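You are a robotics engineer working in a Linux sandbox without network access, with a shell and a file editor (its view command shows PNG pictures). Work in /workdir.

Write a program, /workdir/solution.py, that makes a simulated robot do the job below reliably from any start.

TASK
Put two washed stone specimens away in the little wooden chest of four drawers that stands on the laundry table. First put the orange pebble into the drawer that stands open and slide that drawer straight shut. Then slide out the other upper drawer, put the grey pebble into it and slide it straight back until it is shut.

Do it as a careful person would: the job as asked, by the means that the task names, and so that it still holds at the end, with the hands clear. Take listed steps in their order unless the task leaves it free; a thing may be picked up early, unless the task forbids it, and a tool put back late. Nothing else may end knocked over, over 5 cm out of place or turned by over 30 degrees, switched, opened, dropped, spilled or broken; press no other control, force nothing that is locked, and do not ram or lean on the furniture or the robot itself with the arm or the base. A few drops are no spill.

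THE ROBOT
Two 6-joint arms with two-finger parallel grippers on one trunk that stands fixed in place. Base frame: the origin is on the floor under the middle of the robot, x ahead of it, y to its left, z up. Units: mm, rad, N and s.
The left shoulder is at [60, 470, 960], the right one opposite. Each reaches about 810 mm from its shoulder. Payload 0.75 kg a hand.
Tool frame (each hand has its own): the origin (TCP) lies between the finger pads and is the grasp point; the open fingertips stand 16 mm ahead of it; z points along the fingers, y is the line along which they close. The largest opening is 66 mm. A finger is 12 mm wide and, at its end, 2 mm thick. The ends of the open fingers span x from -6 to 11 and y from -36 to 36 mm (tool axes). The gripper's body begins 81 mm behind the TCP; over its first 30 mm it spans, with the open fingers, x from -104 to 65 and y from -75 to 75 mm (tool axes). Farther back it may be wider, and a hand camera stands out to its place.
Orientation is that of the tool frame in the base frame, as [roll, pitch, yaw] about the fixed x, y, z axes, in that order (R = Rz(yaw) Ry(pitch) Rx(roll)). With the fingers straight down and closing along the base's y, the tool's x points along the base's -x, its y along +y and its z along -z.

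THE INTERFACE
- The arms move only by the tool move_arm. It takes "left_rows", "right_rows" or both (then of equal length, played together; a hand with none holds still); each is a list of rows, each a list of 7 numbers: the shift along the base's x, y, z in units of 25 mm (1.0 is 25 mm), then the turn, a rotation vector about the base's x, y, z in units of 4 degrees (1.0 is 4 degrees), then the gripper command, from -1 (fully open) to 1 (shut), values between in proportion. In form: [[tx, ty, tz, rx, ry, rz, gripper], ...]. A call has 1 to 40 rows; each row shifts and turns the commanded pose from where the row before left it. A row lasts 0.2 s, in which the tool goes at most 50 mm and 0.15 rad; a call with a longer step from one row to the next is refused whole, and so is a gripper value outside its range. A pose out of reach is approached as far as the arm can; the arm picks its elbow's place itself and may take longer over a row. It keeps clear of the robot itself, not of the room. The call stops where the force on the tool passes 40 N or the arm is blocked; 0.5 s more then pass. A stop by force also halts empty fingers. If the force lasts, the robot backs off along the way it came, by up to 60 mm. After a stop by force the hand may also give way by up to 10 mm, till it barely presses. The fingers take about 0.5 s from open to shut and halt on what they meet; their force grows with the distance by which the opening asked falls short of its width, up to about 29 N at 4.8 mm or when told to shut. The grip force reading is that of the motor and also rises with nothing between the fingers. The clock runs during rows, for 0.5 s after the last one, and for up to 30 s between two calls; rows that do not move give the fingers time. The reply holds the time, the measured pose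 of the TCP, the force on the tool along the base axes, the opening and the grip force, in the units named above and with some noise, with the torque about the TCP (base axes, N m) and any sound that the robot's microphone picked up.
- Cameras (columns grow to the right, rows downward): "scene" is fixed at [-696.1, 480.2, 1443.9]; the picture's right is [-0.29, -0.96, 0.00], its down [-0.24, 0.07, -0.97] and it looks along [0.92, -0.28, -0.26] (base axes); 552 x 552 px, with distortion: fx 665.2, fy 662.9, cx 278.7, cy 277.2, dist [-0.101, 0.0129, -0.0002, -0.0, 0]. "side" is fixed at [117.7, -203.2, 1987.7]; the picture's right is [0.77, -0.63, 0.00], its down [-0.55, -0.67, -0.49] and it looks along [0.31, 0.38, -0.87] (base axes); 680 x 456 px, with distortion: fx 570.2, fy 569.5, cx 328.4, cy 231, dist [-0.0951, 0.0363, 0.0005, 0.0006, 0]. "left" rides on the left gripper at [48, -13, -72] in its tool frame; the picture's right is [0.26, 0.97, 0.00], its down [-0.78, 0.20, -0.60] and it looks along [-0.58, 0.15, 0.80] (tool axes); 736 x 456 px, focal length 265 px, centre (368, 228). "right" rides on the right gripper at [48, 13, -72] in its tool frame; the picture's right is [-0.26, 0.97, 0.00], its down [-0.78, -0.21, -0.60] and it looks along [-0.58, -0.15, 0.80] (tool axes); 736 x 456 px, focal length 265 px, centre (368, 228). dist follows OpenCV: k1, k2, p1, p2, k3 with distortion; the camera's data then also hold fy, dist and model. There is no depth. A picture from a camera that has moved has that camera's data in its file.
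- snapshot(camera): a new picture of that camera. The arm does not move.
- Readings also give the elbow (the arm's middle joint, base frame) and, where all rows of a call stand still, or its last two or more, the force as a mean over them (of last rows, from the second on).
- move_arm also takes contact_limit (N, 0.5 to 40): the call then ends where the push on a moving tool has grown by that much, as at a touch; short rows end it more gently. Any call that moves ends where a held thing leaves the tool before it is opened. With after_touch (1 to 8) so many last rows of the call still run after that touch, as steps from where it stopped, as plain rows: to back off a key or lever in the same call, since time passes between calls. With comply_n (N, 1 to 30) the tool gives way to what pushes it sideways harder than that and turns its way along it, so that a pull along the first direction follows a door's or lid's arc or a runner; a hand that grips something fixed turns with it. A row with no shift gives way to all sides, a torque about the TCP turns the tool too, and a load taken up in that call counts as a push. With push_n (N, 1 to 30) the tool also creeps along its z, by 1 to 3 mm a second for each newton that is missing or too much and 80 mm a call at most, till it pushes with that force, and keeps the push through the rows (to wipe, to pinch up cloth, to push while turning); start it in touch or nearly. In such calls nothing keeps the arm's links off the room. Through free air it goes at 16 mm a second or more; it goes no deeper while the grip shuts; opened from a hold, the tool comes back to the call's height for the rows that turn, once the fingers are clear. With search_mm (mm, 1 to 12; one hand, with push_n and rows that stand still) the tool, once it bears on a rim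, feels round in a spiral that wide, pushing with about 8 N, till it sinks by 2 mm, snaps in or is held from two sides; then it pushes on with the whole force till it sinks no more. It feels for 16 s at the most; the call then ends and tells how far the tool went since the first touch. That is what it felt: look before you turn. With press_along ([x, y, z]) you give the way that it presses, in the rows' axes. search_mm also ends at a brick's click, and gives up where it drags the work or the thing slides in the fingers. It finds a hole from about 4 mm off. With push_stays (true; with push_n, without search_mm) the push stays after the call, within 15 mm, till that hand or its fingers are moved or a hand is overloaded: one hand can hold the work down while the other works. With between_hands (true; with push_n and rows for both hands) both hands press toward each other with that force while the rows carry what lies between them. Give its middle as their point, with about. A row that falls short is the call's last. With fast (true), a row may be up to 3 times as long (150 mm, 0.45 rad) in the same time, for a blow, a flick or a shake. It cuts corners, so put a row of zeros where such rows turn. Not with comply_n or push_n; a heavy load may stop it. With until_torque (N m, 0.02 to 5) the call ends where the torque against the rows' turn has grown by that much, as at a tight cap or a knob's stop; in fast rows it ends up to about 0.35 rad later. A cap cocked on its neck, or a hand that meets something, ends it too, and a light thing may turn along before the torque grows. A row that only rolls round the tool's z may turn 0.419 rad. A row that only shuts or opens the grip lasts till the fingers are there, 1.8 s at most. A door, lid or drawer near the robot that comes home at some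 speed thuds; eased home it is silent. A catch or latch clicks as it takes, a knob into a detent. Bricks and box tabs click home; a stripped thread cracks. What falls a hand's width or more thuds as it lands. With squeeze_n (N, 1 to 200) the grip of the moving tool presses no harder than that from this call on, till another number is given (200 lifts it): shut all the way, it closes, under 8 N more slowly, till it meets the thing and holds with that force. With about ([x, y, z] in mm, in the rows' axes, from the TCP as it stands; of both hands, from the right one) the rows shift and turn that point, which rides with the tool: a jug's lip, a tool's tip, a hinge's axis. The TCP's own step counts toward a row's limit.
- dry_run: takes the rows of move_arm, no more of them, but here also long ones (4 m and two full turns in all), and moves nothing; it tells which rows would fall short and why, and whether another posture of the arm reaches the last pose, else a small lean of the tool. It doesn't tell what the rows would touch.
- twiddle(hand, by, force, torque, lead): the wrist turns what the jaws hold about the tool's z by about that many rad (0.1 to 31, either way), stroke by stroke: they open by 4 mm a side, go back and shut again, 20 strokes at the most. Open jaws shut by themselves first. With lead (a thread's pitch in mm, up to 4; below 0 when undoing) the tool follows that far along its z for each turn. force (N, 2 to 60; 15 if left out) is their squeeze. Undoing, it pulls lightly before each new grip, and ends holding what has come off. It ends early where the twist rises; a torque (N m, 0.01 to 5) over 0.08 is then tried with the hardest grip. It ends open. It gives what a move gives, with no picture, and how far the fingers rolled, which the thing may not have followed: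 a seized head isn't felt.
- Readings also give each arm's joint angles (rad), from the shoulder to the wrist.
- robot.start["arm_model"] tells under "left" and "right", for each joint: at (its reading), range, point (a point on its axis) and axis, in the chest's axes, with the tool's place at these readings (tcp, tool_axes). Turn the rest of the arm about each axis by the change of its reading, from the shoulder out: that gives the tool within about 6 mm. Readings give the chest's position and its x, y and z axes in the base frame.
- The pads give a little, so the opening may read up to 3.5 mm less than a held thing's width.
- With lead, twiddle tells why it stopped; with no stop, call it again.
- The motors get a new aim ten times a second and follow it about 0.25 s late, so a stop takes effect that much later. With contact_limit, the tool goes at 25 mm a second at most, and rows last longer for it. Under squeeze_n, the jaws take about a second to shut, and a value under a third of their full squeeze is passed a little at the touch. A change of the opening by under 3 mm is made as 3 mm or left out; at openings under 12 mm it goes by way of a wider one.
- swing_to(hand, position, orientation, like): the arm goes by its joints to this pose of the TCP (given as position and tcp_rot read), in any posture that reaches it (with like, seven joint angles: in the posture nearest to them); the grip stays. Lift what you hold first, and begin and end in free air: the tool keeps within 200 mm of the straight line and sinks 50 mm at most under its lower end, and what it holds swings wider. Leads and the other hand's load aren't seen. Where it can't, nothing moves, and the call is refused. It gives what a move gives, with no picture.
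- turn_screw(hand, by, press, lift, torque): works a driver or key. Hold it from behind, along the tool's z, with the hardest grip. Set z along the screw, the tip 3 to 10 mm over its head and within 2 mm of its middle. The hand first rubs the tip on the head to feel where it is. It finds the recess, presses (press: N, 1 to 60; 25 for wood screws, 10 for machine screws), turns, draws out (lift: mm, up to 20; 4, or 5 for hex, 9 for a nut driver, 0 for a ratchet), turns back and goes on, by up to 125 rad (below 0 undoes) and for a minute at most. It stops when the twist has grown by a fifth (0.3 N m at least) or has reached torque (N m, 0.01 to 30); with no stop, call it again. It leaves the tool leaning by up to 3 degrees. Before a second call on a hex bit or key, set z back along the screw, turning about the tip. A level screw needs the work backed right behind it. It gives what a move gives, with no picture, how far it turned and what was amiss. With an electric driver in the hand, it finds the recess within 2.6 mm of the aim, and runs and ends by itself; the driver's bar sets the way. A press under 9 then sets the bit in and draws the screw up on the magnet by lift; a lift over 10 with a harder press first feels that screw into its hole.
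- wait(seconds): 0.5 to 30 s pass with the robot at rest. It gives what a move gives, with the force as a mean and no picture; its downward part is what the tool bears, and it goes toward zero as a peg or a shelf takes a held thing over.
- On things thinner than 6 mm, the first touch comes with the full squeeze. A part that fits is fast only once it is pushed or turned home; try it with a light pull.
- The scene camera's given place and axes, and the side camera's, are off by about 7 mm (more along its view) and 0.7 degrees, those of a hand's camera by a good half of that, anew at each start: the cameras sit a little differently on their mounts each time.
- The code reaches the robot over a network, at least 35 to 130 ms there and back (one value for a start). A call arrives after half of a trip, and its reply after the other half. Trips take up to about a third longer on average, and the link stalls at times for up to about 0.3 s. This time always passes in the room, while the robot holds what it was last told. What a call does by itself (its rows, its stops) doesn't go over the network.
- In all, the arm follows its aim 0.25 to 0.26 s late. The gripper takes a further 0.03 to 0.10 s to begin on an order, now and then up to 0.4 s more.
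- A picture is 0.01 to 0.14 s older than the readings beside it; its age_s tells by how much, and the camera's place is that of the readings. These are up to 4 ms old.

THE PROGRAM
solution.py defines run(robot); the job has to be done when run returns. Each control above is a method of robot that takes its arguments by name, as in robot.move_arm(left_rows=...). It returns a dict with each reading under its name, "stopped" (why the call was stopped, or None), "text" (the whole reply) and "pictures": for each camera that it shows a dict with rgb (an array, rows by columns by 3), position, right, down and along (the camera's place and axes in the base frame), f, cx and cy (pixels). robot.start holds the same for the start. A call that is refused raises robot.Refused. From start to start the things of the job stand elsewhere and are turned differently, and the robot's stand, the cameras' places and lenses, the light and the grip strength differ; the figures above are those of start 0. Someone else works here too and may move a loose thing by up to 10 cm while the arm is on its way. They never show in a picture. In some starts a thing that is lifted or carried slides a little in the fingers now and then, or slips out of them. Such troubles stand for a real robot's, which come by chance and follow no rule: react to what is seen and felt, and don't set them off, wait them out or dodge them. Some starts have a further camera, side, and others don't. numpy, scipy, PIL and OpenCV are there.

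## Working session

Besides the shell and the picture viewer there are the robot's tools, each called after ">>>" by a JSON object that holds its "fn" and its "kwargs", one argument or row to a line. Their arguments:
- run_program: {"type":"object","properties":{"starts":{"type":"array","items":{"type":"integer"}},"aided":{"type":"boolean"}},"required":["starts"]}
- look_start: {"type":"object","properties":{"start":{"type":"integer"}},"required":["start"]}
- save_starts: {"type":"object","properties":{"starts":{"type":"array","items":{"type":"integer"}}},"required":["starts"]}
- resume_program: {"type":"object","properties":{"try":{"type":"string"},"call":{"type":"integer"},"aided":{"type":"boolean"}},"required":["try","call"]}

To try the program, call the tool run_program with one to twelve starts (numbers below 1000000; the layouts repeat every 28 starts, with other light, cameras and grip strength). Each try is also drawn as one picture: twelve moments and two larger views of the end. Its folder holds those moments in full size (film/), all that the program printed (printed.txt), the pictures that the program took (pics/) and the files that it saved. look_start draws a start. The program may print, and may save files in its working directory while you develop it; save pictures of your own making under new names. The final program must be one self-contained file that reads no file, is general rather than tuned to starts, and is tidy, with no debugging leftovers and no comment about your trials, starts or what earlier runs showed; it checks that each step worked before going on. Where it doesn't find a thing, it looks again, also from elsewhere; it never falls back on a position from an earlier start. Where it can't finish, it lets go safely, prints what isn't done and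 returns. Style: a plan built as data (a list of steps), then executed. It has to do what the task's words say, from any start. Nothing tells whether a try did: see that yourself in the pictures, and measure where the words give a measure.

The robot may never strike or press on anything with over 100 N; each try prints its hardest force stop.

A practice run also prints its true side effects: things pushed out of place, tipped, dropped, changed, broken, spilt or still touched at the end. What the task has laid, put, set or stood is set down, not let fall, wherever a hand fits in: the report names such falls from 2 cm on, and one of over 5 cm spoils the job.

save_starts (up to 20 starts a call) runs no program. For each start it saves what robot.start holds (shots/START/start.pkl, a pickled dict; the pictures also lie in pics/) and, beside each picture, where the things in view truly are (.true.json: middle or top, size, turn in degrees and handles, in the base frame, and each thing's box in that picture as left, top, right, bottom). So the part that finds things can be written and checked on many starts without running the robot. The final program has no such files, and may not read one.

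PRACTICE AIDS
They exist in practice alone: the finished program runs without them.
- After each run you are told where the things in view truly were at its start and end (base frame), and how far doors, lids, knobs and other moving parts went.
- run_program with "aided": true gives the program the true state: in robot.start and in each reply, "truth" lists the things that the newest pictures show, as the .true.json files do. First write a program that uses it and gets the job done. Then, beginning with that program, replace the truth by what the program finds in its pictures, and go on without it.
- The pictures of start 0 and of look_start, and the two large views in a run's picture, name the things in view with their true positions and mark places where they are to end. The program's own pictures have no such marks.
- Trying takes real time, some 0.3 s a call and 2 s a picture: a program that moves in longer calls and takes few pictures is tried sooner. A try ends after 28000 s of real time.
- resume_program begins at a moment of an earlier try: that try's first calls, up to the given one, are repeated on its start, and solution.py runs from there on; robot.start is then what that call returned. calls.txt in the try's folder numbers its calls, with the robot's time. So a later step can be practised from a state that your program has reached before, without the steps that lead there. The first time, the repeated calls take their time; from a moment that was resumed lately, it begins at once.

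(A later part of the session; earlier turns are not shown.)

```bash
cd /workdir && cat src/10_geometry.py src/20_model.py src/30_pictures.py
```

```text
"""Put the orange and the grey pebble away in the upper drawers of the little chest.

Lengths are in mm and angles in rad. The chest's frame has its origin on the table under the
middle of the front, x into the chest, y to the left and z up.
"""
from contextlib import contextmanager, suppress
from dataclasses import dataclass
from itertools import product
from typing import NamedTuple

import cv2
import numpy as np
from scipy.spatial import cKDTree
from scipy.spatial.transform import Rotation

# ------------------------------------------------------------------------------------ geometry

X_AXIS, Y_AXIS, UP = np.eye(3)


class Trouble(Exception):
    """A step cannot be done."""


class Missing(Trouble):
    """A pebble is nowhere on the table."""


def unit(vector):
    return np.asarray(vector, float) / np.linalg.norm(vector)


def rotation(vector):
    return cv2.Rodrigues(np.asarray(vector, float))[0]


def rotation_vector(matrix):
    return Rotation.from_matrix(matrix).as_rotvec()


def corners(xs, ys, zs):
    return np.array(list(product(xs, ys, zs)), float)


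class Pose(NamedTuple):
    p: np.ndarray
    R: np.ndarray

    def __matmul__(self, other):
        return Pose(self.p + self.R @ other.p, self.R @ other.R)

    def inverse(self):
        return Pose(-self.R.T @ self.p, self.R.T)

    def outer(self, points):
        """Points of this frame, in the frame around it."""
        return np.asarray(points, float) @ self.R.T + self.p

    def inner(self, points):
        """Points of the frame around, in this frame."""
        return (np.asarray(points, float) - self.p) @ self.R

    def shifted(self, shift):
        return Pose(self.p + shift, self.R)

    def nudged(self, change):
        return Pose(self.p + change[:3], rotation(change[3:6]) @ self.R)

    def change_to(self, other):
        return np.r_[other.p - self.p, rotation_vector(other.R @ self.R.T)]


def line(start, end, step, turn_step=0.1):
    """Evenly spaced poses after start, up to end."""
    change = start.change_to(end)
    count = int(max(np.linalg.norm(change[:3]) / step, np.linalg.norm(change[3:]) / turn_step)) + 1
    return [start.nudged(change * (i + 1) / count) for i in range(count)]


def aim(tilt, heading, closing=None):
    """Tool axes with the fingers tilted from straight down toward a heading.

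    The fingers close as nearly as they can along the level direction at the angle closing,
    which by default lies across the heading.
    """
    closing = heading + np.pi / 2 if closing is None else closing
    z = np.array([np.sin(tilt) * np.cos(heading), np.sin(tilt) * np.sin(heading), -np.cos(tilt)])
    y = np.array([np.cos(closing), np.sin(closing), 0.0])
    y = unit(y - z * (y @ z))
    return np.c_[np.cross(y, z), y, z]


# ------------------------------------------------------------------------------- the robot's build

SIDES = {"left": -1, "right": 1}
UPPER_ARM, FOREARM, HAND = np.array([60.0, 0.0, 300.0]), 300.0, 199.7
JOINT_LOW = np.array([-2.9, -1.7, 0.65, -2.9, 0.2, -2.9])
JOINT_HIGH = np.array([2.9, 1.15, 2.95, 2.9, 2.12, 2.9])
FULL_OPENING = 66.0
FINGERTIP = 16.0


def shoulder(hand):
    return np.array([60.0, -470.0 * SIDES[hand], 960.0])


def forward(hand, q):
    """The tool's pose at the joint angles q, and each joint's axis and a point on it."""
    side = SIDES[hand]
    links = ((side * UP, np.zeros(3)), (Y_AXIS, UPPER_ARM), (Y_AXIS, FOREARM * UP),
             (side * UP, np.zeros(3)), (Y_AXIS, np.zeros(3)), (side * UP, HAND * UP))
    p, R, axes, points = shoulder(hand), np.eye(3), [], []
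    for angle, (axis, link) in zip(q, links):
        axes.append(R @ axis)
        points.append(p)
        R = R @ rotation(axis * angle)
        p = p + R @ link
    return Pose(p, R), np.array(axes), np.array(points)


def inverse(hand, tool):
    """The joint angles that give the tool this pose; the elbow is straight if it is too far."""
    side = SIDES[hand]
    wrist = tool.p - HAND * tool.R[:, 2] - shoulder(hand)
    upper, crook = np.linalg.norm(UPPER_ARM), np.arctan2(UPPER_ARM[0], UPPER_ARM[2])
    waist = np.arctan2(wrist[1], wrist[0])
    bend = np.arccos(np.clip((wrist @ wrist - upper ** 2 - FOREARM ** 2) / (2 * upper * FOREARM), -1, 1))
    lift = (np.arctan2(np.hypot(wrist[0], wrist[1]), wrist[2]) - crook
            - np.arctan2(FOREARM * np.sin(bend), upper + FOREARM * np.cos(bend)))
    M = (rotation(UP * waist) @ rotation(Y_AXIS * (lift + bend + crook))).T @ tool.R
    return np.array([side * waist, lift, bend + crook, side * np.arctan2(M[1, 2], M[0, 2]),
                     np.arccos(np.clip(M[2, 2], -1, 1)), side * np.arctan2(M[2, 1], -M[2, 0])])


def finger_wedge(side, opening, length):
    """Corners of the last part of a finger, in the tool's frame."""
    return np.array([[x, side * (opening / 2 + y), FINGERTIP - s] for s in (0, length)
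                     for x in (-1.55 - 0.361 * s, 8.13 + 0.202 * s)
                     for y in (0.099 * s, 2.05 + 0.435 * s)])


def finger_root(side, opening):
    """Corners of the thick part of a finger, in the tool's frame."""
    outline = ((18, -33), (25, -38), (28, -45), (26, -52), (19, -57), (19, -66), (-24, -62),
               (-26, -48), (-22, -38))
    return np.array([[x, side * (opening / 2 + y), z] for x, z in outline for y in (5.5, 28)])


# ------------------------------------------------------------------------------- the chest's build

TABLE_HEIGHT = 900.0
CHEST_DEPTH, CHEST_HALF_WIDTH, CHEST_HEIGHT = 85.5, 110.0, 149.6
DRAWER_Y = (53.8, -53.8)
DRAWER_HALF_WIDTH, DRAWER_FACE, DRAWER_BOTTOM, DRAWER_RIM = 47.9, -1.9, 76.2, 139.6
DRAWER_ROUNDING, DRAWER_BOTTOM_ROUNDING = 10.8, 6.1
DRAWER_TRAVEL, DRAWER_LENGTH, DRAWER_FLOOR, DRAWER_WALL, TOP_BOARD = 55.0, 71.0, 80.0, 4.5, 6.0
KNOB_RADIUS, KNOB_END, KNOB_HEIGHT, LOWER_KNOB_HEIGHT = 5.5, -17.4, 111.0, 42.6


class Part(NamedTuple):
    points: np.ndarray
    is_knob: bool
    drawer: int


def knob_middle(drawer, opening):
    return np.array([(DRAWER_FACE + KNOB_END) / 2 - opening, DRAWER_Y[drawer], KNOB_HEIGHT])


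def drawer_shell(drawer, opening):
    """Corners of the part of an upper drawer that stands out of the chest."""
    quarter = np.linspace(0, np.pi / 2, 4)
    levels = [(DRAWER_RIM, 0)] + [(DRAWER_BOTTOM + DRAWER_BOTTOM_ROUNDING * (1 - np.sin(a)),
                                   DRAWER_BOTTOM_ROUNDING * (1 - np.cos(a))) for a in quarter]
    points = []
    for (z, inset), side in product(levels, (1, -1)):
        radius = DRAWER_ROUNDING - inset
        points += [[DRAWER_FACE + DRAWER_ROUNDING - radius * np.cos(a) - opening,
                    side * (DRAWER_HALF_WIDTH - DRAWER_ROUNDING + radius * np.sin(a)), z]
                   for a in quarter]
        points.append([12, side * (DRAWER_HALF_WIDTH - inset), z])
    return np.array(points) + DRAWER_Y[drawer] * Y_AXIS


def chest_parts(openings):
    """The chest as convex parts, the body first; drawer is -1 for those that never slide."""
    parts = [Part(corners((0, CHEST_DEPTH), (-CHEST_HALF_WIDTH, CHEST_HALF_WIDTH), (0, CHEST_HEIGHT)),
                  False, -1)]
    circle = np.linspace(0, 2 * np.pi, 14, endpoint=False)
    knob = np.array([[x, KNOB_RADIUS * np.cos(a), KNOB_RADIUS * np.sin(a)]
                     for x in (DRAWER_FACE, KNOB_END) for a in circle])
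    for drawer, (y, opening) in enumerate(zip(DRAWER_Y, openings)):
        if opening > 12:
            parts.append(Part(drawer_shell(drawer, opening), False, drawer))
        parts.append(Part(knob + [-opening, y, KNOB_HEIGHT], True, drawer))
        parts.append(Part(knob + [0, y, LOWER_KNOB_HEIGHT], True, -1))
    return parts


# ------------------------------------------------------------------------------------ pictures


def ramp(values, low, high):
    return np.clip((values - low) / (high - low), 0, 1).astype(np.float32)


def sample(image, pixels):
    pixels = np.asarray(pixels, np.float32)
    return cv2.remap(image, pixels[..., 0], pixels[..., 1], cv2.INTER_LINEAR,
                     borderMode=cv2.BORDER_REPLICATE)


def fill_hull(image, pixels, value=1):
    cv2.fillConvexPoly(image, cv2.convexHull(np.clip(pixels, -9000, 9000).astype(np.int32)), value)


class View:
    """A picture without distortion, with its colours as log ratios against the pale surfaces."""

    def __init__(self, picture):
        rgb = picture["rgb"]
        self.focal = np.array([picture["f"], picture.get("fy", picture["f"])])
        self.centre = np.array([picture["cx"], picture["cy"]]) - 0.5
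        if "dist" in picture:
            matrix = np.r_[np.c_[np.diag(self.focal), self.centre], [UP]]
            rgb = cv2.undistort(rgb, matrix, np.array(picture["dist"], float))
        axes = np.c_[picture["right"], picture["down"], picture["along"]]
        self.camera = Pose(np.array(picture["position"], float), Rotation.from_matrix(axes).as_matrix())
        self.size = np.array(rgb.shape[1::-1])
        self.clear = np.ones(rgb.shape[:2], np.float32)
        self.hand = self.q = None

        red, self.green, self.blue = cv2.split(cv2.GaussianBlur(rgb.astype(np.float32), (0, 0), 0.7))
        r, g, b = np.log(red + 4), np.log(self.green + 4), np.log(self.blue + 4)
        light = (r + g + b) / 3
        pale = (light >= np.percentile(light, 65)) & (np.abs(r - b) <= max(0.5, np.percentile(np.abs(r - b), 20)))
        if not pale.any():
            pale = light >= np.median(light)
        self.redness, self.yellowness, self.light = (
            value - np.median(value[pale]) for value in (r - g, g - b, light))
        self.wood = (ramp(self.yellowness, 0.2, 0.4) * ramp(self.redness, -0.02, 0.06)
                     * ramp(self.light, -2.6, -2.3))

    def pixels(self, local):
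        """Where points of the camera's own frame lie in the picture."""
        return local[..., :2] / np.maximum(local[..., 2:], 5) * self.focal + self.centre

    def rays(self, pixels):
        """Directions through pixels, in the camera's own frame."""
        flat = (np.asarray(pixels, float) - self.centre) / self.focal
        return np.concatenate([flat, np.ones_like(flat[..., :1])], axis=-1)

    def shows(self, local, margin=4):
        """Whether points of the camera's own frame are in the picture and not hidden by the hand."""
        pixels = self.pixels(local)
        within = (local[..., 2] > 10) & ((pixels > margin) & (pixels < self.size - margin)).all(-1)
        column, row = np.moveaxis(np.where(within[..., None], pixels, 0).round().astype(int), -1, 0)
        return within & (self.clear[row, column] > 0.5)

    def hide(self, local, grow=4):
        """Mark the part of the picture that a convex body of the camera's own frame covers."""
        cover = np.zeros(self.clear.shape, np.uint8)
        fill_hull(cover, self.pixels(local))
        self.clear[cv2.dilate(cover, np.ones((2 * grow + 1, 2 * grow + 1), np.uint8)) > 0] = 0


class Across:
    """Samples of a picture on short lines across an expected edge, half a pixel apart."""

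    SPARE = 8

    def __init__(self, pixels, normals, reach):
        steps = np.arange(-2 * reach - self.SPARE, 2 * reach + self.SPARE + 1) / 2
        self.offsets, self.reach = steps[self.SPARE:-self.SPARE], reach
        lines = pixels[:, None] + normals[:, None] * steps[:, None]
        along = 1.2 * np.c_[-normals[:, 1], normals[:, 0]][:, None]
        self.lines = (lines - along, lines, lines + along)

    def read(self, image):
        """A function that gives the image's values so many pixels farther out."""
        values = sum(sample(image, points) for points in self.lines) / 3
        return lambda shift: values[:, self.SPARE + int(2 * shift):][:, :len(self.offsets)]

    def best(self, score, slope):
        """For each line, the offset of the steepest slope near the best score, and that score."""
        rows = np.arange(len(score))
        peak = (score * (1 - 0.4 * np.abs(self.offsets) / self.reach)).argmax(1)
        near = np.clip(peak[:, None] + np.arange(-3, 4), 0, len(self.offsets) - 1)
        weight = slope[rows[:, None], near]
        weight = np.maximum(weight - 0.6 * weight.max(1, keepdims=True), 0) + 1e-9
        return (self.offsets[near] * weight).sum(1) / weight.sum(1), score[rows, peak]


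def rim(view, local, spacing):
    """Points along the outline of a convex body of the camera's frame.

    Gives the points, their outward normals in the picture, and the outline's corners there.
    """
    pixels = view.pixels(local)
    order = cv2.convexHull(pixels.astype(np.float32), returnPoints=False)[:, 0]
    sides = np.roll(pixels[order], -1, 0) - pixels[order]
    lengths = np.linalg.norm(sides, axis=1) + 1e-9
    ends = np.r_[0, np.cumsum(lengths)]
    places = np.arange(0.5, ends[-1], max(spacing, ends[-1] / 400))
    side = np.searchsorted(ends, places) - 1
    part = ((places - ends[side]) / lengths[side])[:, None]
    first, second = local[order[side]], local[np.roll(order, -1)[side]]
    near, far = np.maximum(first[:, 2:], 5) * part, np.maximum(second[:, 2:], 5) * (1 - part)
    normals = np.c_[sides[side, 1], -sides[side, 0]] / lengths[side, None]
    return first + (second - first) * near / (near + far), normals, pixels[order]


def covered(outline, pixels, margin=0):
    sides = np.roll(outline, -1, 0) - outline
    normals = np.c_[sides[:, 1], -sides[:, 0]] / (np.linalg.norm(sides, axis=1)[:, None] + 1e-9)
    return (pixels @ normals.T - (outline * normals).sum(1) < margin).all(1)


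def edge_errors(view, camera, points, normals, found):
    """How far found edges lie outside the points' pictures, and how the camera's pose moves those."""
    local = camera.inner(points)
    slopes = normals * view.focal
    slopes = np.c_[slopes, -(slopes * local[:, :2]).sum(1) / local[:, 2]] / local[:, 2:] @ camera.R.T
    return found - (view.pixels(local) * normals).sum(1), np.c_[-slopes, np.cross(slopes, points - camera.p)]


def edge_weights(errors, reach):
    return 1 / (1 + (errors / max(0.7, reach / 5)) ** 2) ** 2 / max(1.5, reach / 2) ** 2


def fit_mount(view, opening, nominal):
    """The hand camera's pose on the tool, from the dark fingers in its picture, and how well they match."""
    return max((refine_mount(view, opening, nominal, nominal.shifted(shift)) for shift in corners(*[(-8, 0, 8)] * 3)),
               key=lambda fit: fit[1])


def refine_mount(view, opening, nominal, mount):
    stiffness = 1 / np.array([6, 6, 6, 0.005, 0.005, 0.005]) ** 2
    for reach in (30, 20, 12, 8, 5, 3, 3):
        local, normals = (np.concatenate(both) for both in zip(
            *(rim(view, mount.inner(finger_wedge(side, opening, 41)), 6)[:2] for side in (1, -1))))
        keep = view.shows(local) & (mount.outer(local)[:, 2] > FINGERTIP - 40)
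        points, normals, pixels = mount.outer(local[keep]), normals[keep], view.pixels(local[keep])
        across = Across(pixels, normals, reach)
        green = across.read(view.green)
        slope = green(1) - green(-1)
        offset, score = across.best(slope / (green(-3) + 15), slope)
        for _ in range(3):
            errors, jacobian = edge_errors(view, mount, points, normals, (pixels * normals).sum(1) + offset)
            weighted = jacobian.T * (score > 0.5) * edge_weights(errors, reach) * 2
            mount = mount.nudged(np.linalg.solve(weighted @ jacobian + np.diag(stiffness),
                                                 weighted @ errors - stiffness * nominal.change_to(mount)))
    return mount, np.mean((score > 0.5) & (np.abs(errors) < 1))


class Edges(NamedTuple):
    """The chest's outline as a camera should see it, and where the picture has an edge near it."""
    points: np.ndarray
    normals: np.ndarray
    drawer: np.ndarray
    offset: np.ndarray
    found: np.ndarray
    sure: np.ndarray
    faint: np.ndarray


def chest_edges(view, camera, openings, reach):
    """Seek the outline of the wood, and of the knobs if reach is short; camera is in the chest's frame."""
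    parts = chest_parts(openings)
    rims = [rim(view, camera.inner(part.points), 2.5 if part.is_knob else 5) for part in parts]
    pieces = []
    for part, (local, normals, own) in zip(parts, rims):
        pixels, keep = view.pixels(local), view.shows(local)
        on_wood = np.zeros(len(local), bool)
        for other, (_, _, outline) in zip(parts, rims):
            if outline is own or (part.is_knob and other.is_knob):
                continue
            if not part.is_knob:
                keep &= ~covered(outline, pixels, 2)
                continue
            on_wood |= covered(outline, pixels)
            if other.drawer not in (-1, part.drawer):
                keep &= ~covered(outline, pixels, 3)
        if reach > 8 or camera.p[0] > part.points[:, 0].max() - 5:
            keep &= ~on_wood
        pieces.append((local[keep], normals[keep], on_wood[keep], np.full(keep.sum(), part.drawer)))
    local, normals, on_wood, drawer = (np.concatenate(column) for column in zip(*pieces))
    if len(local) < 10:
        return None
    pixels = view.pixels(local)
    across = Across(pixels, normals, reach)
    wood, blue, red, yellow, clear = (across.read(image) for image in (
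        view.wood, view.blue, view.redness, view.yellowness, view.clear))
    warmer = np.maximum(yellow(-3.5) + red(-3.5), yellow(-2) + red(-2)) - yellow(2.5) - red(2.5)
    brown = np.maximum(np.maximum(wood(-3.5), wood(-2)) * (1 - wood(2.5)),
                       ramp(warmer, 0.2, 0.4) * (1 - ramp(yellow(2.5), 0.3, 0.5)))
    border = (blue(1) - blue(-1)) / (blue(3) + 20) * brown
    knob = 2.5 * (red(-1) - red(1)) * (red(-2.5) - red(2.5) > 0.05) * wood(2.5)
    offset, score = across.best(np.where(on_wood[:, None], knob, border) * (clear(0) > 0.9),
                                np.where(on_wood[:, None], red(-1) - red(1), blue(1) - blue(-1)))
    found = (pixels * normals).sum(1) + offset
    return Edges(camera.outer(local), normals, drawer, offset, found, score > 0.13, on_wood)


def turn_onto_wood(view, camera, openings, reach):
    """The small turn of the camera that best lays the chest's shape on the wood in the picture."""
    coarse = 4
    width, height = view.size // coarse
    shape = np.zeros((height, width), np.float32)
    for part in chest_parts(openings):
        if not part.is_knob:
            fill_hull(shape, view.pixels(camera.inner(part.points)) / coarse)
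    if shape.sum() < 5:
        return np.zeros(3)
    margin = int(reach * view.focal[0] / coarse) + 1
    wood = cv2.resize((view.wood - 0.45) * view.clear, (width, height), interpolation=cv2.INTER_AREA)
    match = cv2.matchTemplate(np.pad(wood, margin), 2 * shape - cv2.dilate(shape, np.ones((9, 9), np.uint8)),
                              cv2.TM_CCORR)
    shift = (np.array(cv2.minMaxLoc(match)[3]) - margin) * coarse
    middle = np.argwhere(shape > 0).mean(0)[::-1] * coarse
    return camera.R @ np.cross(unit(view.rays(middle + shift)), unit(view.rays(middle)))
```

```bash
cd /workdir && cat src/40_estimate.py src/50_finding.py src/60_room.py
```

```text
# -------------------------------------------------------- where the chest and the hands truly are

CHEST, OPENINGS, WOBBLE = slice(0, 4), slice(4, 6), slice(24, 30)
ARM_ERRORS = {"left": slice(6, 15), "right": slice(15, 24)}
ARM_SPREAD = np.r_[np.radians([1.5, 0.8, 0.8, 3.5, 1.5, 2.5]), 4, 4, 4]


class Estimate:
    """A Kalman filter fed with the chest's outline in the pictures.

    Its state is the chest's place and yaw, how far each upper drawer is open, each arm's joint
    offsets and base shift, and the error of the one picture at hand.
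    """

    def __init__(self):
        self.state = np.zeros(30)
        self.state[2] = TABLE_HEIGHT
        self.covariance = np.diag(np.r_[1, 1, 4, 0.01, 0.1, 0.1, ARM_SPREAD, ARM_SPREAD, np.ones(6)] ** 2)
        self.mounts = {}

    @property
    def chest(self):
        return Pose(self.state[:3].copy(), rotation(UP * self.state[3]))

    @property
    def yaw(self):
        return self.state[3]

    @property
    def table(self):
        return self.state[2]

    @property
    def openings(self):
        return self.state[OPENINGS].copy()

    def copy(self):
        twin = Estimate()
        twin.take(self)
        return twin

    def take(self, other):
        self.state, self.covariance, self.mounts = other.state.copy(), other.covariance.copy(), other.mounts

    def reset(self, indices, values, spreads):
        self.state[indices] = values
        self.covariance[indices, :] = self.covariance[:, indices] = 0
        self.covariance[indices, indices] = np.square(spreads)

    def put_chest(self, x, y, yaw):
        self.reset([0, 1, 3], [x, y, yaw], [120, 120, 0.3])

    def put_drawer(self, drawer, opening, spread=1.5):
        self.reset([OPENINGS.start + drawer], [opening], [spread])

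    def loosen_chest(self, spread):
        self.covariance[[0, 1, 3], [0, 1, 3]] += np.array([spread, spread, spread / 150]) ** 2

    def supposing(self, place, openings):
        """A copy that has the chest roughly at a place (x, y, yaw), and its drawers open by so much."""
        rival = self.copy()
        rival.put_chest(*place)
        for drawer, opening in enumerate(openings):
            rival.put_drawer(drawer, opening, 4 if opening else 0.5)
        return rival

    def slid(self, drawer, opening, knob):
        """A copy in which a drawer is open by so much, and the chest has followed its knob for the rest."""
        rival = self.copy()
        rival.state[:2] += (knob - self.chest.outer(knob_middle(drawer, opening)))[:2]
        rival.put_drawer(drawer, opening, 4)
        rival.loosen_chest(4)
        return rival

    def tool(self, hand, q):
        """The true pose of a tool when its joints read q."""
        errors = self.state[ARM_ERRORS[hand]]
        return forward(hand, q + errors[:6])[0].shifted(errors[6:])

    def joints(self, hand, tool):
        """What the joints read when the tool truly has this pose."""
        errors = self.state[ARM_ERRORS[hand]]
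        return inverse(hand, tool.shifted(-errors[6:])) - errors[:6]

    def camera(self, view):
        return self.tool(view.hand, view.q) @ self.mounts[view.hand] if view.hand else view.camera

    def camera_at_chest(self, view):
        """The camera's pose in the chest's frame, and how it changes with the state."""
        chest, camera, slopes = self.chest, self.camera(view), np.zeros((6, len(self.state)))
        if view.hand:
            block = ARM_ERRORS[view.hand]
            errors = self.state[block]
            _, axes, points = forward(view.hand, view.q + errors[:6])
            slopes[:, block] = np.c_[np.c_[np.cross(axes, camera.p - errors[6:] - points), axes].T, np.eye(6, 3)]
        slopes[:, CHEST] = -np.c_[np.eye(6, 3), np.r_[np.cross(UP, camera.p - chest.p), UP]]
        slopes[:, WOBBLE] = np.eye(6)
        return chest.inverse() @ camera.nudged(self.state[WOBBLE]), np.kron(np.eye(2), chest.R.T) @ slopes

    def absorb(self, views, rivals=None):
        """Take in pictures if the chest can be matched in all of them; tells whether it could.

        With rival estimates to start from, the one that matches best is taken on.
        """
        best, lead = None, 0
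        for rival in rivals or [self]:
            trial, total = rival.copy(), 0
            for view in views:
                total += trial.match(view)
                if total < 0:
                    break
            if total > lead:
                best, lead = trial, total
        if best:
            self.take(best)
        return best is not None

    def match(self, view):
        """Update by a picture; gives by how many outline points it agrees, endlessly few if it does not."""
        trials = [self.copy(), self.copy()]
        counts = [trial.fit(view, search) for trial, search in zip(trials, (False, True))]
        best = int(np.argmax([agree - differ for agree, differ in counts]))
        agree, differ = counts[best]
        self.take(trials[best])
        return agree - differ if agree >= max(60, 1.5 * differ) else -np.inf

    def fit(self, view, search):
        """Update by a picture; gives how many outline points then agree with it, and how many do not."""
        wobble = (0.7, 0.003) if view.hand else (8, 0.012)
        self.reset(np.r_[WOBBLE], 0, np.repeat(wobble, 3))
        self.loosen_chest(0.5)
        before, stiffness = self.state.copy(), np.linalg.inv(self.covariance)
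        if search:
            camera, slopes = self.camera_at_chest(view)
            spread = np.diag(slopes @ self.covariance @ slopes.T)
            doubt = np.sqrt(spread[:3].max() / (camera.p @ camera.p) + spread[3:].max())
            turn = turn_onto_wood(view, camera, self.openings, min(0.04 + 4 * doubt, 0.45))
            self.state[WOBBLE.start + 3:] = self.chest.R @ turn
        for reach in (24, 24, 16, 10, 6, 4, 3, 3)[0 if search else 2:]:
            openings = self.openings
            edges = chest_edges(view, self.camera_at_chest(view)[0], openings, reach)
            if edges is None:
                return 0, 0
            slides = edges.drawer[:, None] == [0, 1]
            for _ in range(3):
                camera, slopes = self.camera_at_chest(view)
                points = edges.points - np.outer(slides @ (self.openings - openings), X_AXIS)
                errors, by_camera = edge_errors(view, camera, points, edges.normals, edges.found)
                jacobian = by_camera @ slopes
                jacobian[:, OPENINGS] = by_camera[:, :1] * slides
                weighted = jacobian.T * edges.sure * edge_weights(errors, reach)
                information = weighted @ jacobian + stiffness
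                self.state += np.linalg.solve(information, weighted @ errors - stiffness @ (self.state - before))
        self.covariance = np.linalg.inv(information)
        agree = edges.sure & (np.abs(errors) < 1.5)
        return agree.sum(), np.where(edges.faint, 0.3, 1)[~agree].sum()


# ------------------------------------------------------------------------------- finding the things

WORK_LOW, WORK_HIGH = np.array([150.0, -380.0]), np.array([740.0, 580.0])
CHEST_YAWS = (0.0, -0.35, 0.35)


def chest_guesses(views, estimate, count=3):
    """Places (x, y) on the table where the chest's shape best covers wood in the pictures."""
    places = corners(*(np.arange(low, high, 14) for low, high in zip(WORK_LOW + [150, 0], WORK_HIGH)),
                     [estimate.table])
    box = chest_parts((0, 0))[0].points
    filling = corners((10, 75), np.linspace(-100, 100, 6), np.linspace(12, 138, 4))
    scores = np.zeros((len(CHEST_YAWS), len(places)))
    for view, (index, yaw) in product(views, enumerate(CHEST_YAWS)):
        camera, turn, wood = estimate.camera(view), rotation(UP * yaw), view.wood * view.clear
        local = camera.inner(places[:, None] + filling @ turn.T)
        outline = view.pixels(camera.inner(places[:, None] + box @ turn.T))
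        low, high = outline.min(1), outline.max(1)
        area = 0.8 * (high - low).prod(1) + 1
        shared = area * (sample(wood, view.pixels(local)) * view.shows(local)).mean(1)
        (left, top), (right, bottom) = (np.clip(edge, 0, view.size).astype(int).T
                                        for edge in (low - (high - low) / 5, high + (high - low) / 5))
        sums = cv2.integral(wood)
        around = sums[bottom, right] - sums[top, right] - sums[bottom, left] + sums[top, left]
        scores[index] += (0.5 if view.hand else 1) * shared / (area + np.maximum(around - shared, 0))
    guesses, scores = [], scores.max(0)
    while len(guesses) < count and scores.max() > 0.15:
        best = places[scores.argmax()]
        guesses.append(best[:2])
        scores[np.linalg.norm(places - best, axis=1) < 120] = 0
    return guesses


def orange_tint(view):
    hue = 1 - ramp(view.yellowness - view.redness, 0.15, 0.3)
    return ((view.redness + view.yellowness) / 0.6 * hue * ramp(view.yellowness, 0, 0.1)
            * ramp(view.light, -2.2, -1.8))


def grey_tint(view):
    blueness = -view.redness - view.yellowness - 0.06 * view.light
    usable = (view.light > -1.6) & (np.abs(blueness) < 0.3) & (view.clear > 0)
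    small = np.where(usable, 128 + 400 * blueness, 128).astype(np.uint8)[::4, ::4]
    ground = cv2.resize(cv2.medianBlur(small, 41).astype(np.float32), tuple(view.size))
    excess = np.clip(blueness - (ground - 128) / 400, -0.05, 1)
    return cv2.GaussianBlur(excess, (0, 0), 1.0) / 0.12 * (view.light > -1.8)


@dataclass(frozen=True)
class Pebble:
    name: str
    tint: object
    width: float
    height: float
    sure_score: float


ORANGE = Pebble("orange pebble", orange_tint, 34.5, 20.0, 0.55)
GREY = Pebble("grey pebble", grey_tint, 32.5, 28.0, 0.28)


class Stone(NamedTuple):
    """A pebble as an ellipsoid: its centre, and its squared half axes as a matrix."""
    centre: np.ndarray
    shape: np.ndarray

    def width(self, direction):
        return 2 * np.sqrt(direction @ self.shape @ direction)

    def points(self):
        directions = box_skin(-np.ones(3), np.ones(3), 0.7)
        directions /= np.linalg.norm(directions, axis=1, keepdims=True)
        return self.centre + directions @ np.linalg.cholesky(self.shape).T

    def inside(self, pose):
        return Stone(pose.inner(self.centre), pose.R.T @ self.shape @ pose.R)


class Sighting(NamedTuple):
    stone: Stone
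    score: float
    whole: bool


def patches(mask, least=20):
    """Convex outlines of the patches of a mask."""
    mask = cv2.morphologyEx(mask.astype(np.uint8), cv2.MORPH_OPEN, np.ones((3, 3), np.uint8))
    outlines = cv2.findContours(mask, cv2.RETR_LIST, cv2.CHAIN_APPROX_SIMPLE)[0]
    return [cv2.convexHull(outline)[:, 0] for outline in outlines
            if -cv2.contourArea(outline, oriented=True) >= least]


def ellipsoid(view, camera, outline, level, pebble):
    """Centre and squared half axes (a matrix) of a lying pebble with its middle at a level."""
    rays = view.rays(outline) @ camera.R.T
    ray = unit(rays.mean(0))
    if ray[2] > -0.15:
        return None
    across = unit(np.cross(UP, ray) + 1e-9 * X_AXIS)
    basis = np.array([across, np.cross(ray, across)])
    distance = (level - camera.p[2]) / ray[2]
    moments = cv2.moments((rays @ basis.T / (rays @ ray)[:, None] * distance).astype(np.float32))
    if distance < 30 or moments["m00"] < 1:
        return None
    ray = ray * distance + np.array([moments["m10"], moments["m01"]]) @ basis / moments["m00"]
    seen = 4 * np.array([[moments["mu20"], moments["mu11"]], [moments["mu11"], moments["mu02"]]]) / moments["m00"]
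    unfold = np.linalg.inv(basis[:, :2])
    shape = np.diag([0, 0, pebble.height ** 2 / 4])
    squares, axes = np.linalg.eigh(unfold @ (seen - basis @ shape @ basis.T) @ unfold.T)
    shape[:2, :2] = axes * np.clip(squares, (0.45 * pebble.width) ** 2, (0.56 * pebble.width) ** 2) @ axes.T
    return camera.p + ray * (level - camera.p[2]) / ray[2], shape, seen, basis


def sightings(view, camera, pebble, floor):
    """What looks like this pebble lying on a floor at that height, the likeliest first."""
    tint, found = pebble.tint(view), []
    for outline in patches((tint > 0.45) & (view.clear > 0)):
        thing = ellipsoid(view, camera, outline, floor + pebble.height / 2, pebble)
        if thing is None or (thing[0][:2] < WORK_LOW).any() or (thing[0][:2] > WORK_HIGH).any():
            continue
        centre, shape, seen, basis = thing
        expected = basis @ np.diag([pebble.width, pebble.width, pebble.height]) ** 2 @ basis.T / 4
        ratios = np.sqrt(np.abs(np.linalg.eigvals(np.linalg.solve(expected, seen))))
        if ratios.min() < 0.35 or ratios.max() > 1.5:
            continue
        body, halo, near = (np.zeros(tint.shape, np.uint8) for _ in range(3))
        for image, scale in ((body, 1), (near, 1.2), (halo, 1.7)):
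            fill_hull(image, outline.mean(0) + (outline - outline.mean(0)) * scale)
        body, near, halo = body > 0, near > 0, (halo > near) & (view.clear > 0)
        if not halo.any():
            continue
        strength, ground = np.median(tint[body]), np.percentile(view.light[halo], 75)
        score = (np.exp(-2 * np.sum(np.log(ratios) ** 2) - np.log(max(strength, 0.01)) ** 2)
                 * np.mean(np.abs(tint[halo]) < 0.45) * np.mean(tint[body] > 0.45)
                 * ramp(ground, -1.6, -1.0) * ramp(ground - np.median(view.light[body]), 0.05, 0.25))
        whole = view.clear[near].min() > 0 and outline.min() > 2 and (outline < view.size - 3).all()
        found.append(Sighting(Stone(centre, shape), float(score), bool(whole)))
    return sorted(found, key=lambda sighting: -sighting.score)


def roundness(view, estimate, drawer):
    """The greatest share of a pebble-sized ring inside an open drawer that the picture shows as an edge."""
    front = DRAWER_FACE + DRAWER_WALL - estimate.openings[drawer]
    xs, ys = np.arange(min(front, -20) + 2.5, -1), DRAWER_Y[drawer] + np.arange(-42, 43)
    camera = estimate.camera_at_chest(view)[0]
    local = camera.inner(corners(xs, ys, [DRAWER_RIM])).reshape(len(xs), len(ys), 3)
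    light = cv2.GaussianBlur(sample(view.light, view.pixels(local)), (0, 0), 0.7)
    slopes = np.dstack(np.gradient(light)) * view.shows(local)[..., None]
    radii, angles, votes = np.arange(10, 17), np.linspace(0, 2 * np.pi, 20, endpoint=False), 0
    for cos, sin in zip(np.cos(angles), np.sin(angles)):
        edge = ramp(np.abs(slopes @ [cos, sin]) - 2 * np.abs(slopes @ [-sin, cos]), 0, 0.1)
        edge = np.pad(cv2.dilate(edge, np.ones((3, 3))), 20)
        votes += np.array([np.roll(edge, (round(r * cos), round(r * sin)), (0, 1)) for r in radii])
    return votes.max() / len(angles)


def clutter(view, camera, place, radius):
    """How uneven the table looks round a place; endlessly so if the picture does not show it."""
    across = np.linspace(-radius, radius, 21)
    local = camera.inner(place + corners(across, across, [0])).reshape(21, 21, 3)
    if view.shows(local).mean() < 0.95:
        return np.inf
    pixels = view.pixels(local)
    return sum(weight * np.abs(cv2.Laplacian(sample(image, pixels), -1)).mean()
               for weight, image in ((1, view.light), (2, view.redness), (2, view.yellowness)))


# ------------------------------------------------------------------------------------ clearances


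def solid_distance(*excess):
    """Signed distance to a prism, from the signed distances to its outlines at right angles."""
    excess = np.array(np.broadcast_arrays(*excess))
    return np.sqrt((np.maximum(excess, 0) ** 2).sum(0)) + np.minimum(excess.max(0), 0)


def between(value, low, high):
    return np.maximum(low - value, value - high)


def chest_distance(points, openings):
    """Signed distance from points of the chest's frame to the chest."""
    x, y, z = np.moveaxis(points, -1, 0)
    body = solid_distance(between(x, 0, CHEST_DEPTH), np.abs(y) - CHEST_HALF_WIDTH, z - CHEST_HEIGHT)
    others = []
    for drawer, opening in enumerate(openings):
        aside, front = np.abs(y - DRAWER_Y[drawer]), DRAWER_FACE - opening
        plan = solid_distance(front + DRAWER_ROUNDING - x,
                              aside - DRAWER_HALF_WIDTH + DRAWER_ROUNDING) - DRAWER_ROUNDING
        hollow = np.maximum(plan + DRAWER_WALL, x - front - DRAWER_LENGTH)
        body = np.maximum(body, -np.maximum(hollow, between(z, DRAWER_FLOOR, CHEST_HEIGHT - TOP_BOARD)))
        others += [solid_distance(np.maximum(plan, -plan - DRAWER_WALL), between(z, DRAWER_BOTTOM, DRAWER_RIM), x - 10),
                   solid_distance(plan, between(z, DRAWER_BOTTOM, DRAWER_FLOOR), x - 10),
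                   solid_distance(between(x, KNOB_END, 0), np.hypot(aside, z - LOWER_KNOB_HEIGHT) - KNOB_RADIUS),
                   solid_distance(between(x, KNOB_END - opening, front), np.hypot(aside, z - KNOB_HEIGHT) - KNOB_RADIUS)]
    return np.min([body] + others, axis=0)


def box_skin(low, high, spacing=18):
    points = corners(*(np.linspace(a, b, int((b - a) / spacing) + 2) for a, b in zip(low, high)))
    return points[((points == low) | (points == high)).any(1)]


def finger_points(opening):
    return np.concatenate([finger_wedge(side, opening, length)[4:] for side in (1, -1) for length in range(0, 51, 3)]
                          + [finger_root(side, opening) for side in (1, -1)])


def hand_points(hand, opening):
    """Points all over a hand, in the tool's frame: fingers, rail, camera, mount and wrist."""
    lens = 13 * SIDES[hand]
    boxes = (((-30, -75, -100), (30, 75, -72)), ((30, lens - 16, -98), (65, lens + 16, -62)),
             ((-104, -38, -135), (-20, 38, -81)), ((-35, -35, -230), (35, 35, -100)))
    return np.concatenate([finger_points(opening)] + [box_skin(low, high) for low, high in boxes])


def placed(poses, points):
    return np.array([pose.outer(points) for pose in poses])


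def chest_clearance(estimate, points):
    return chest_distance(estimate.chest.inner(points), estimate.openings).min(-1)
```

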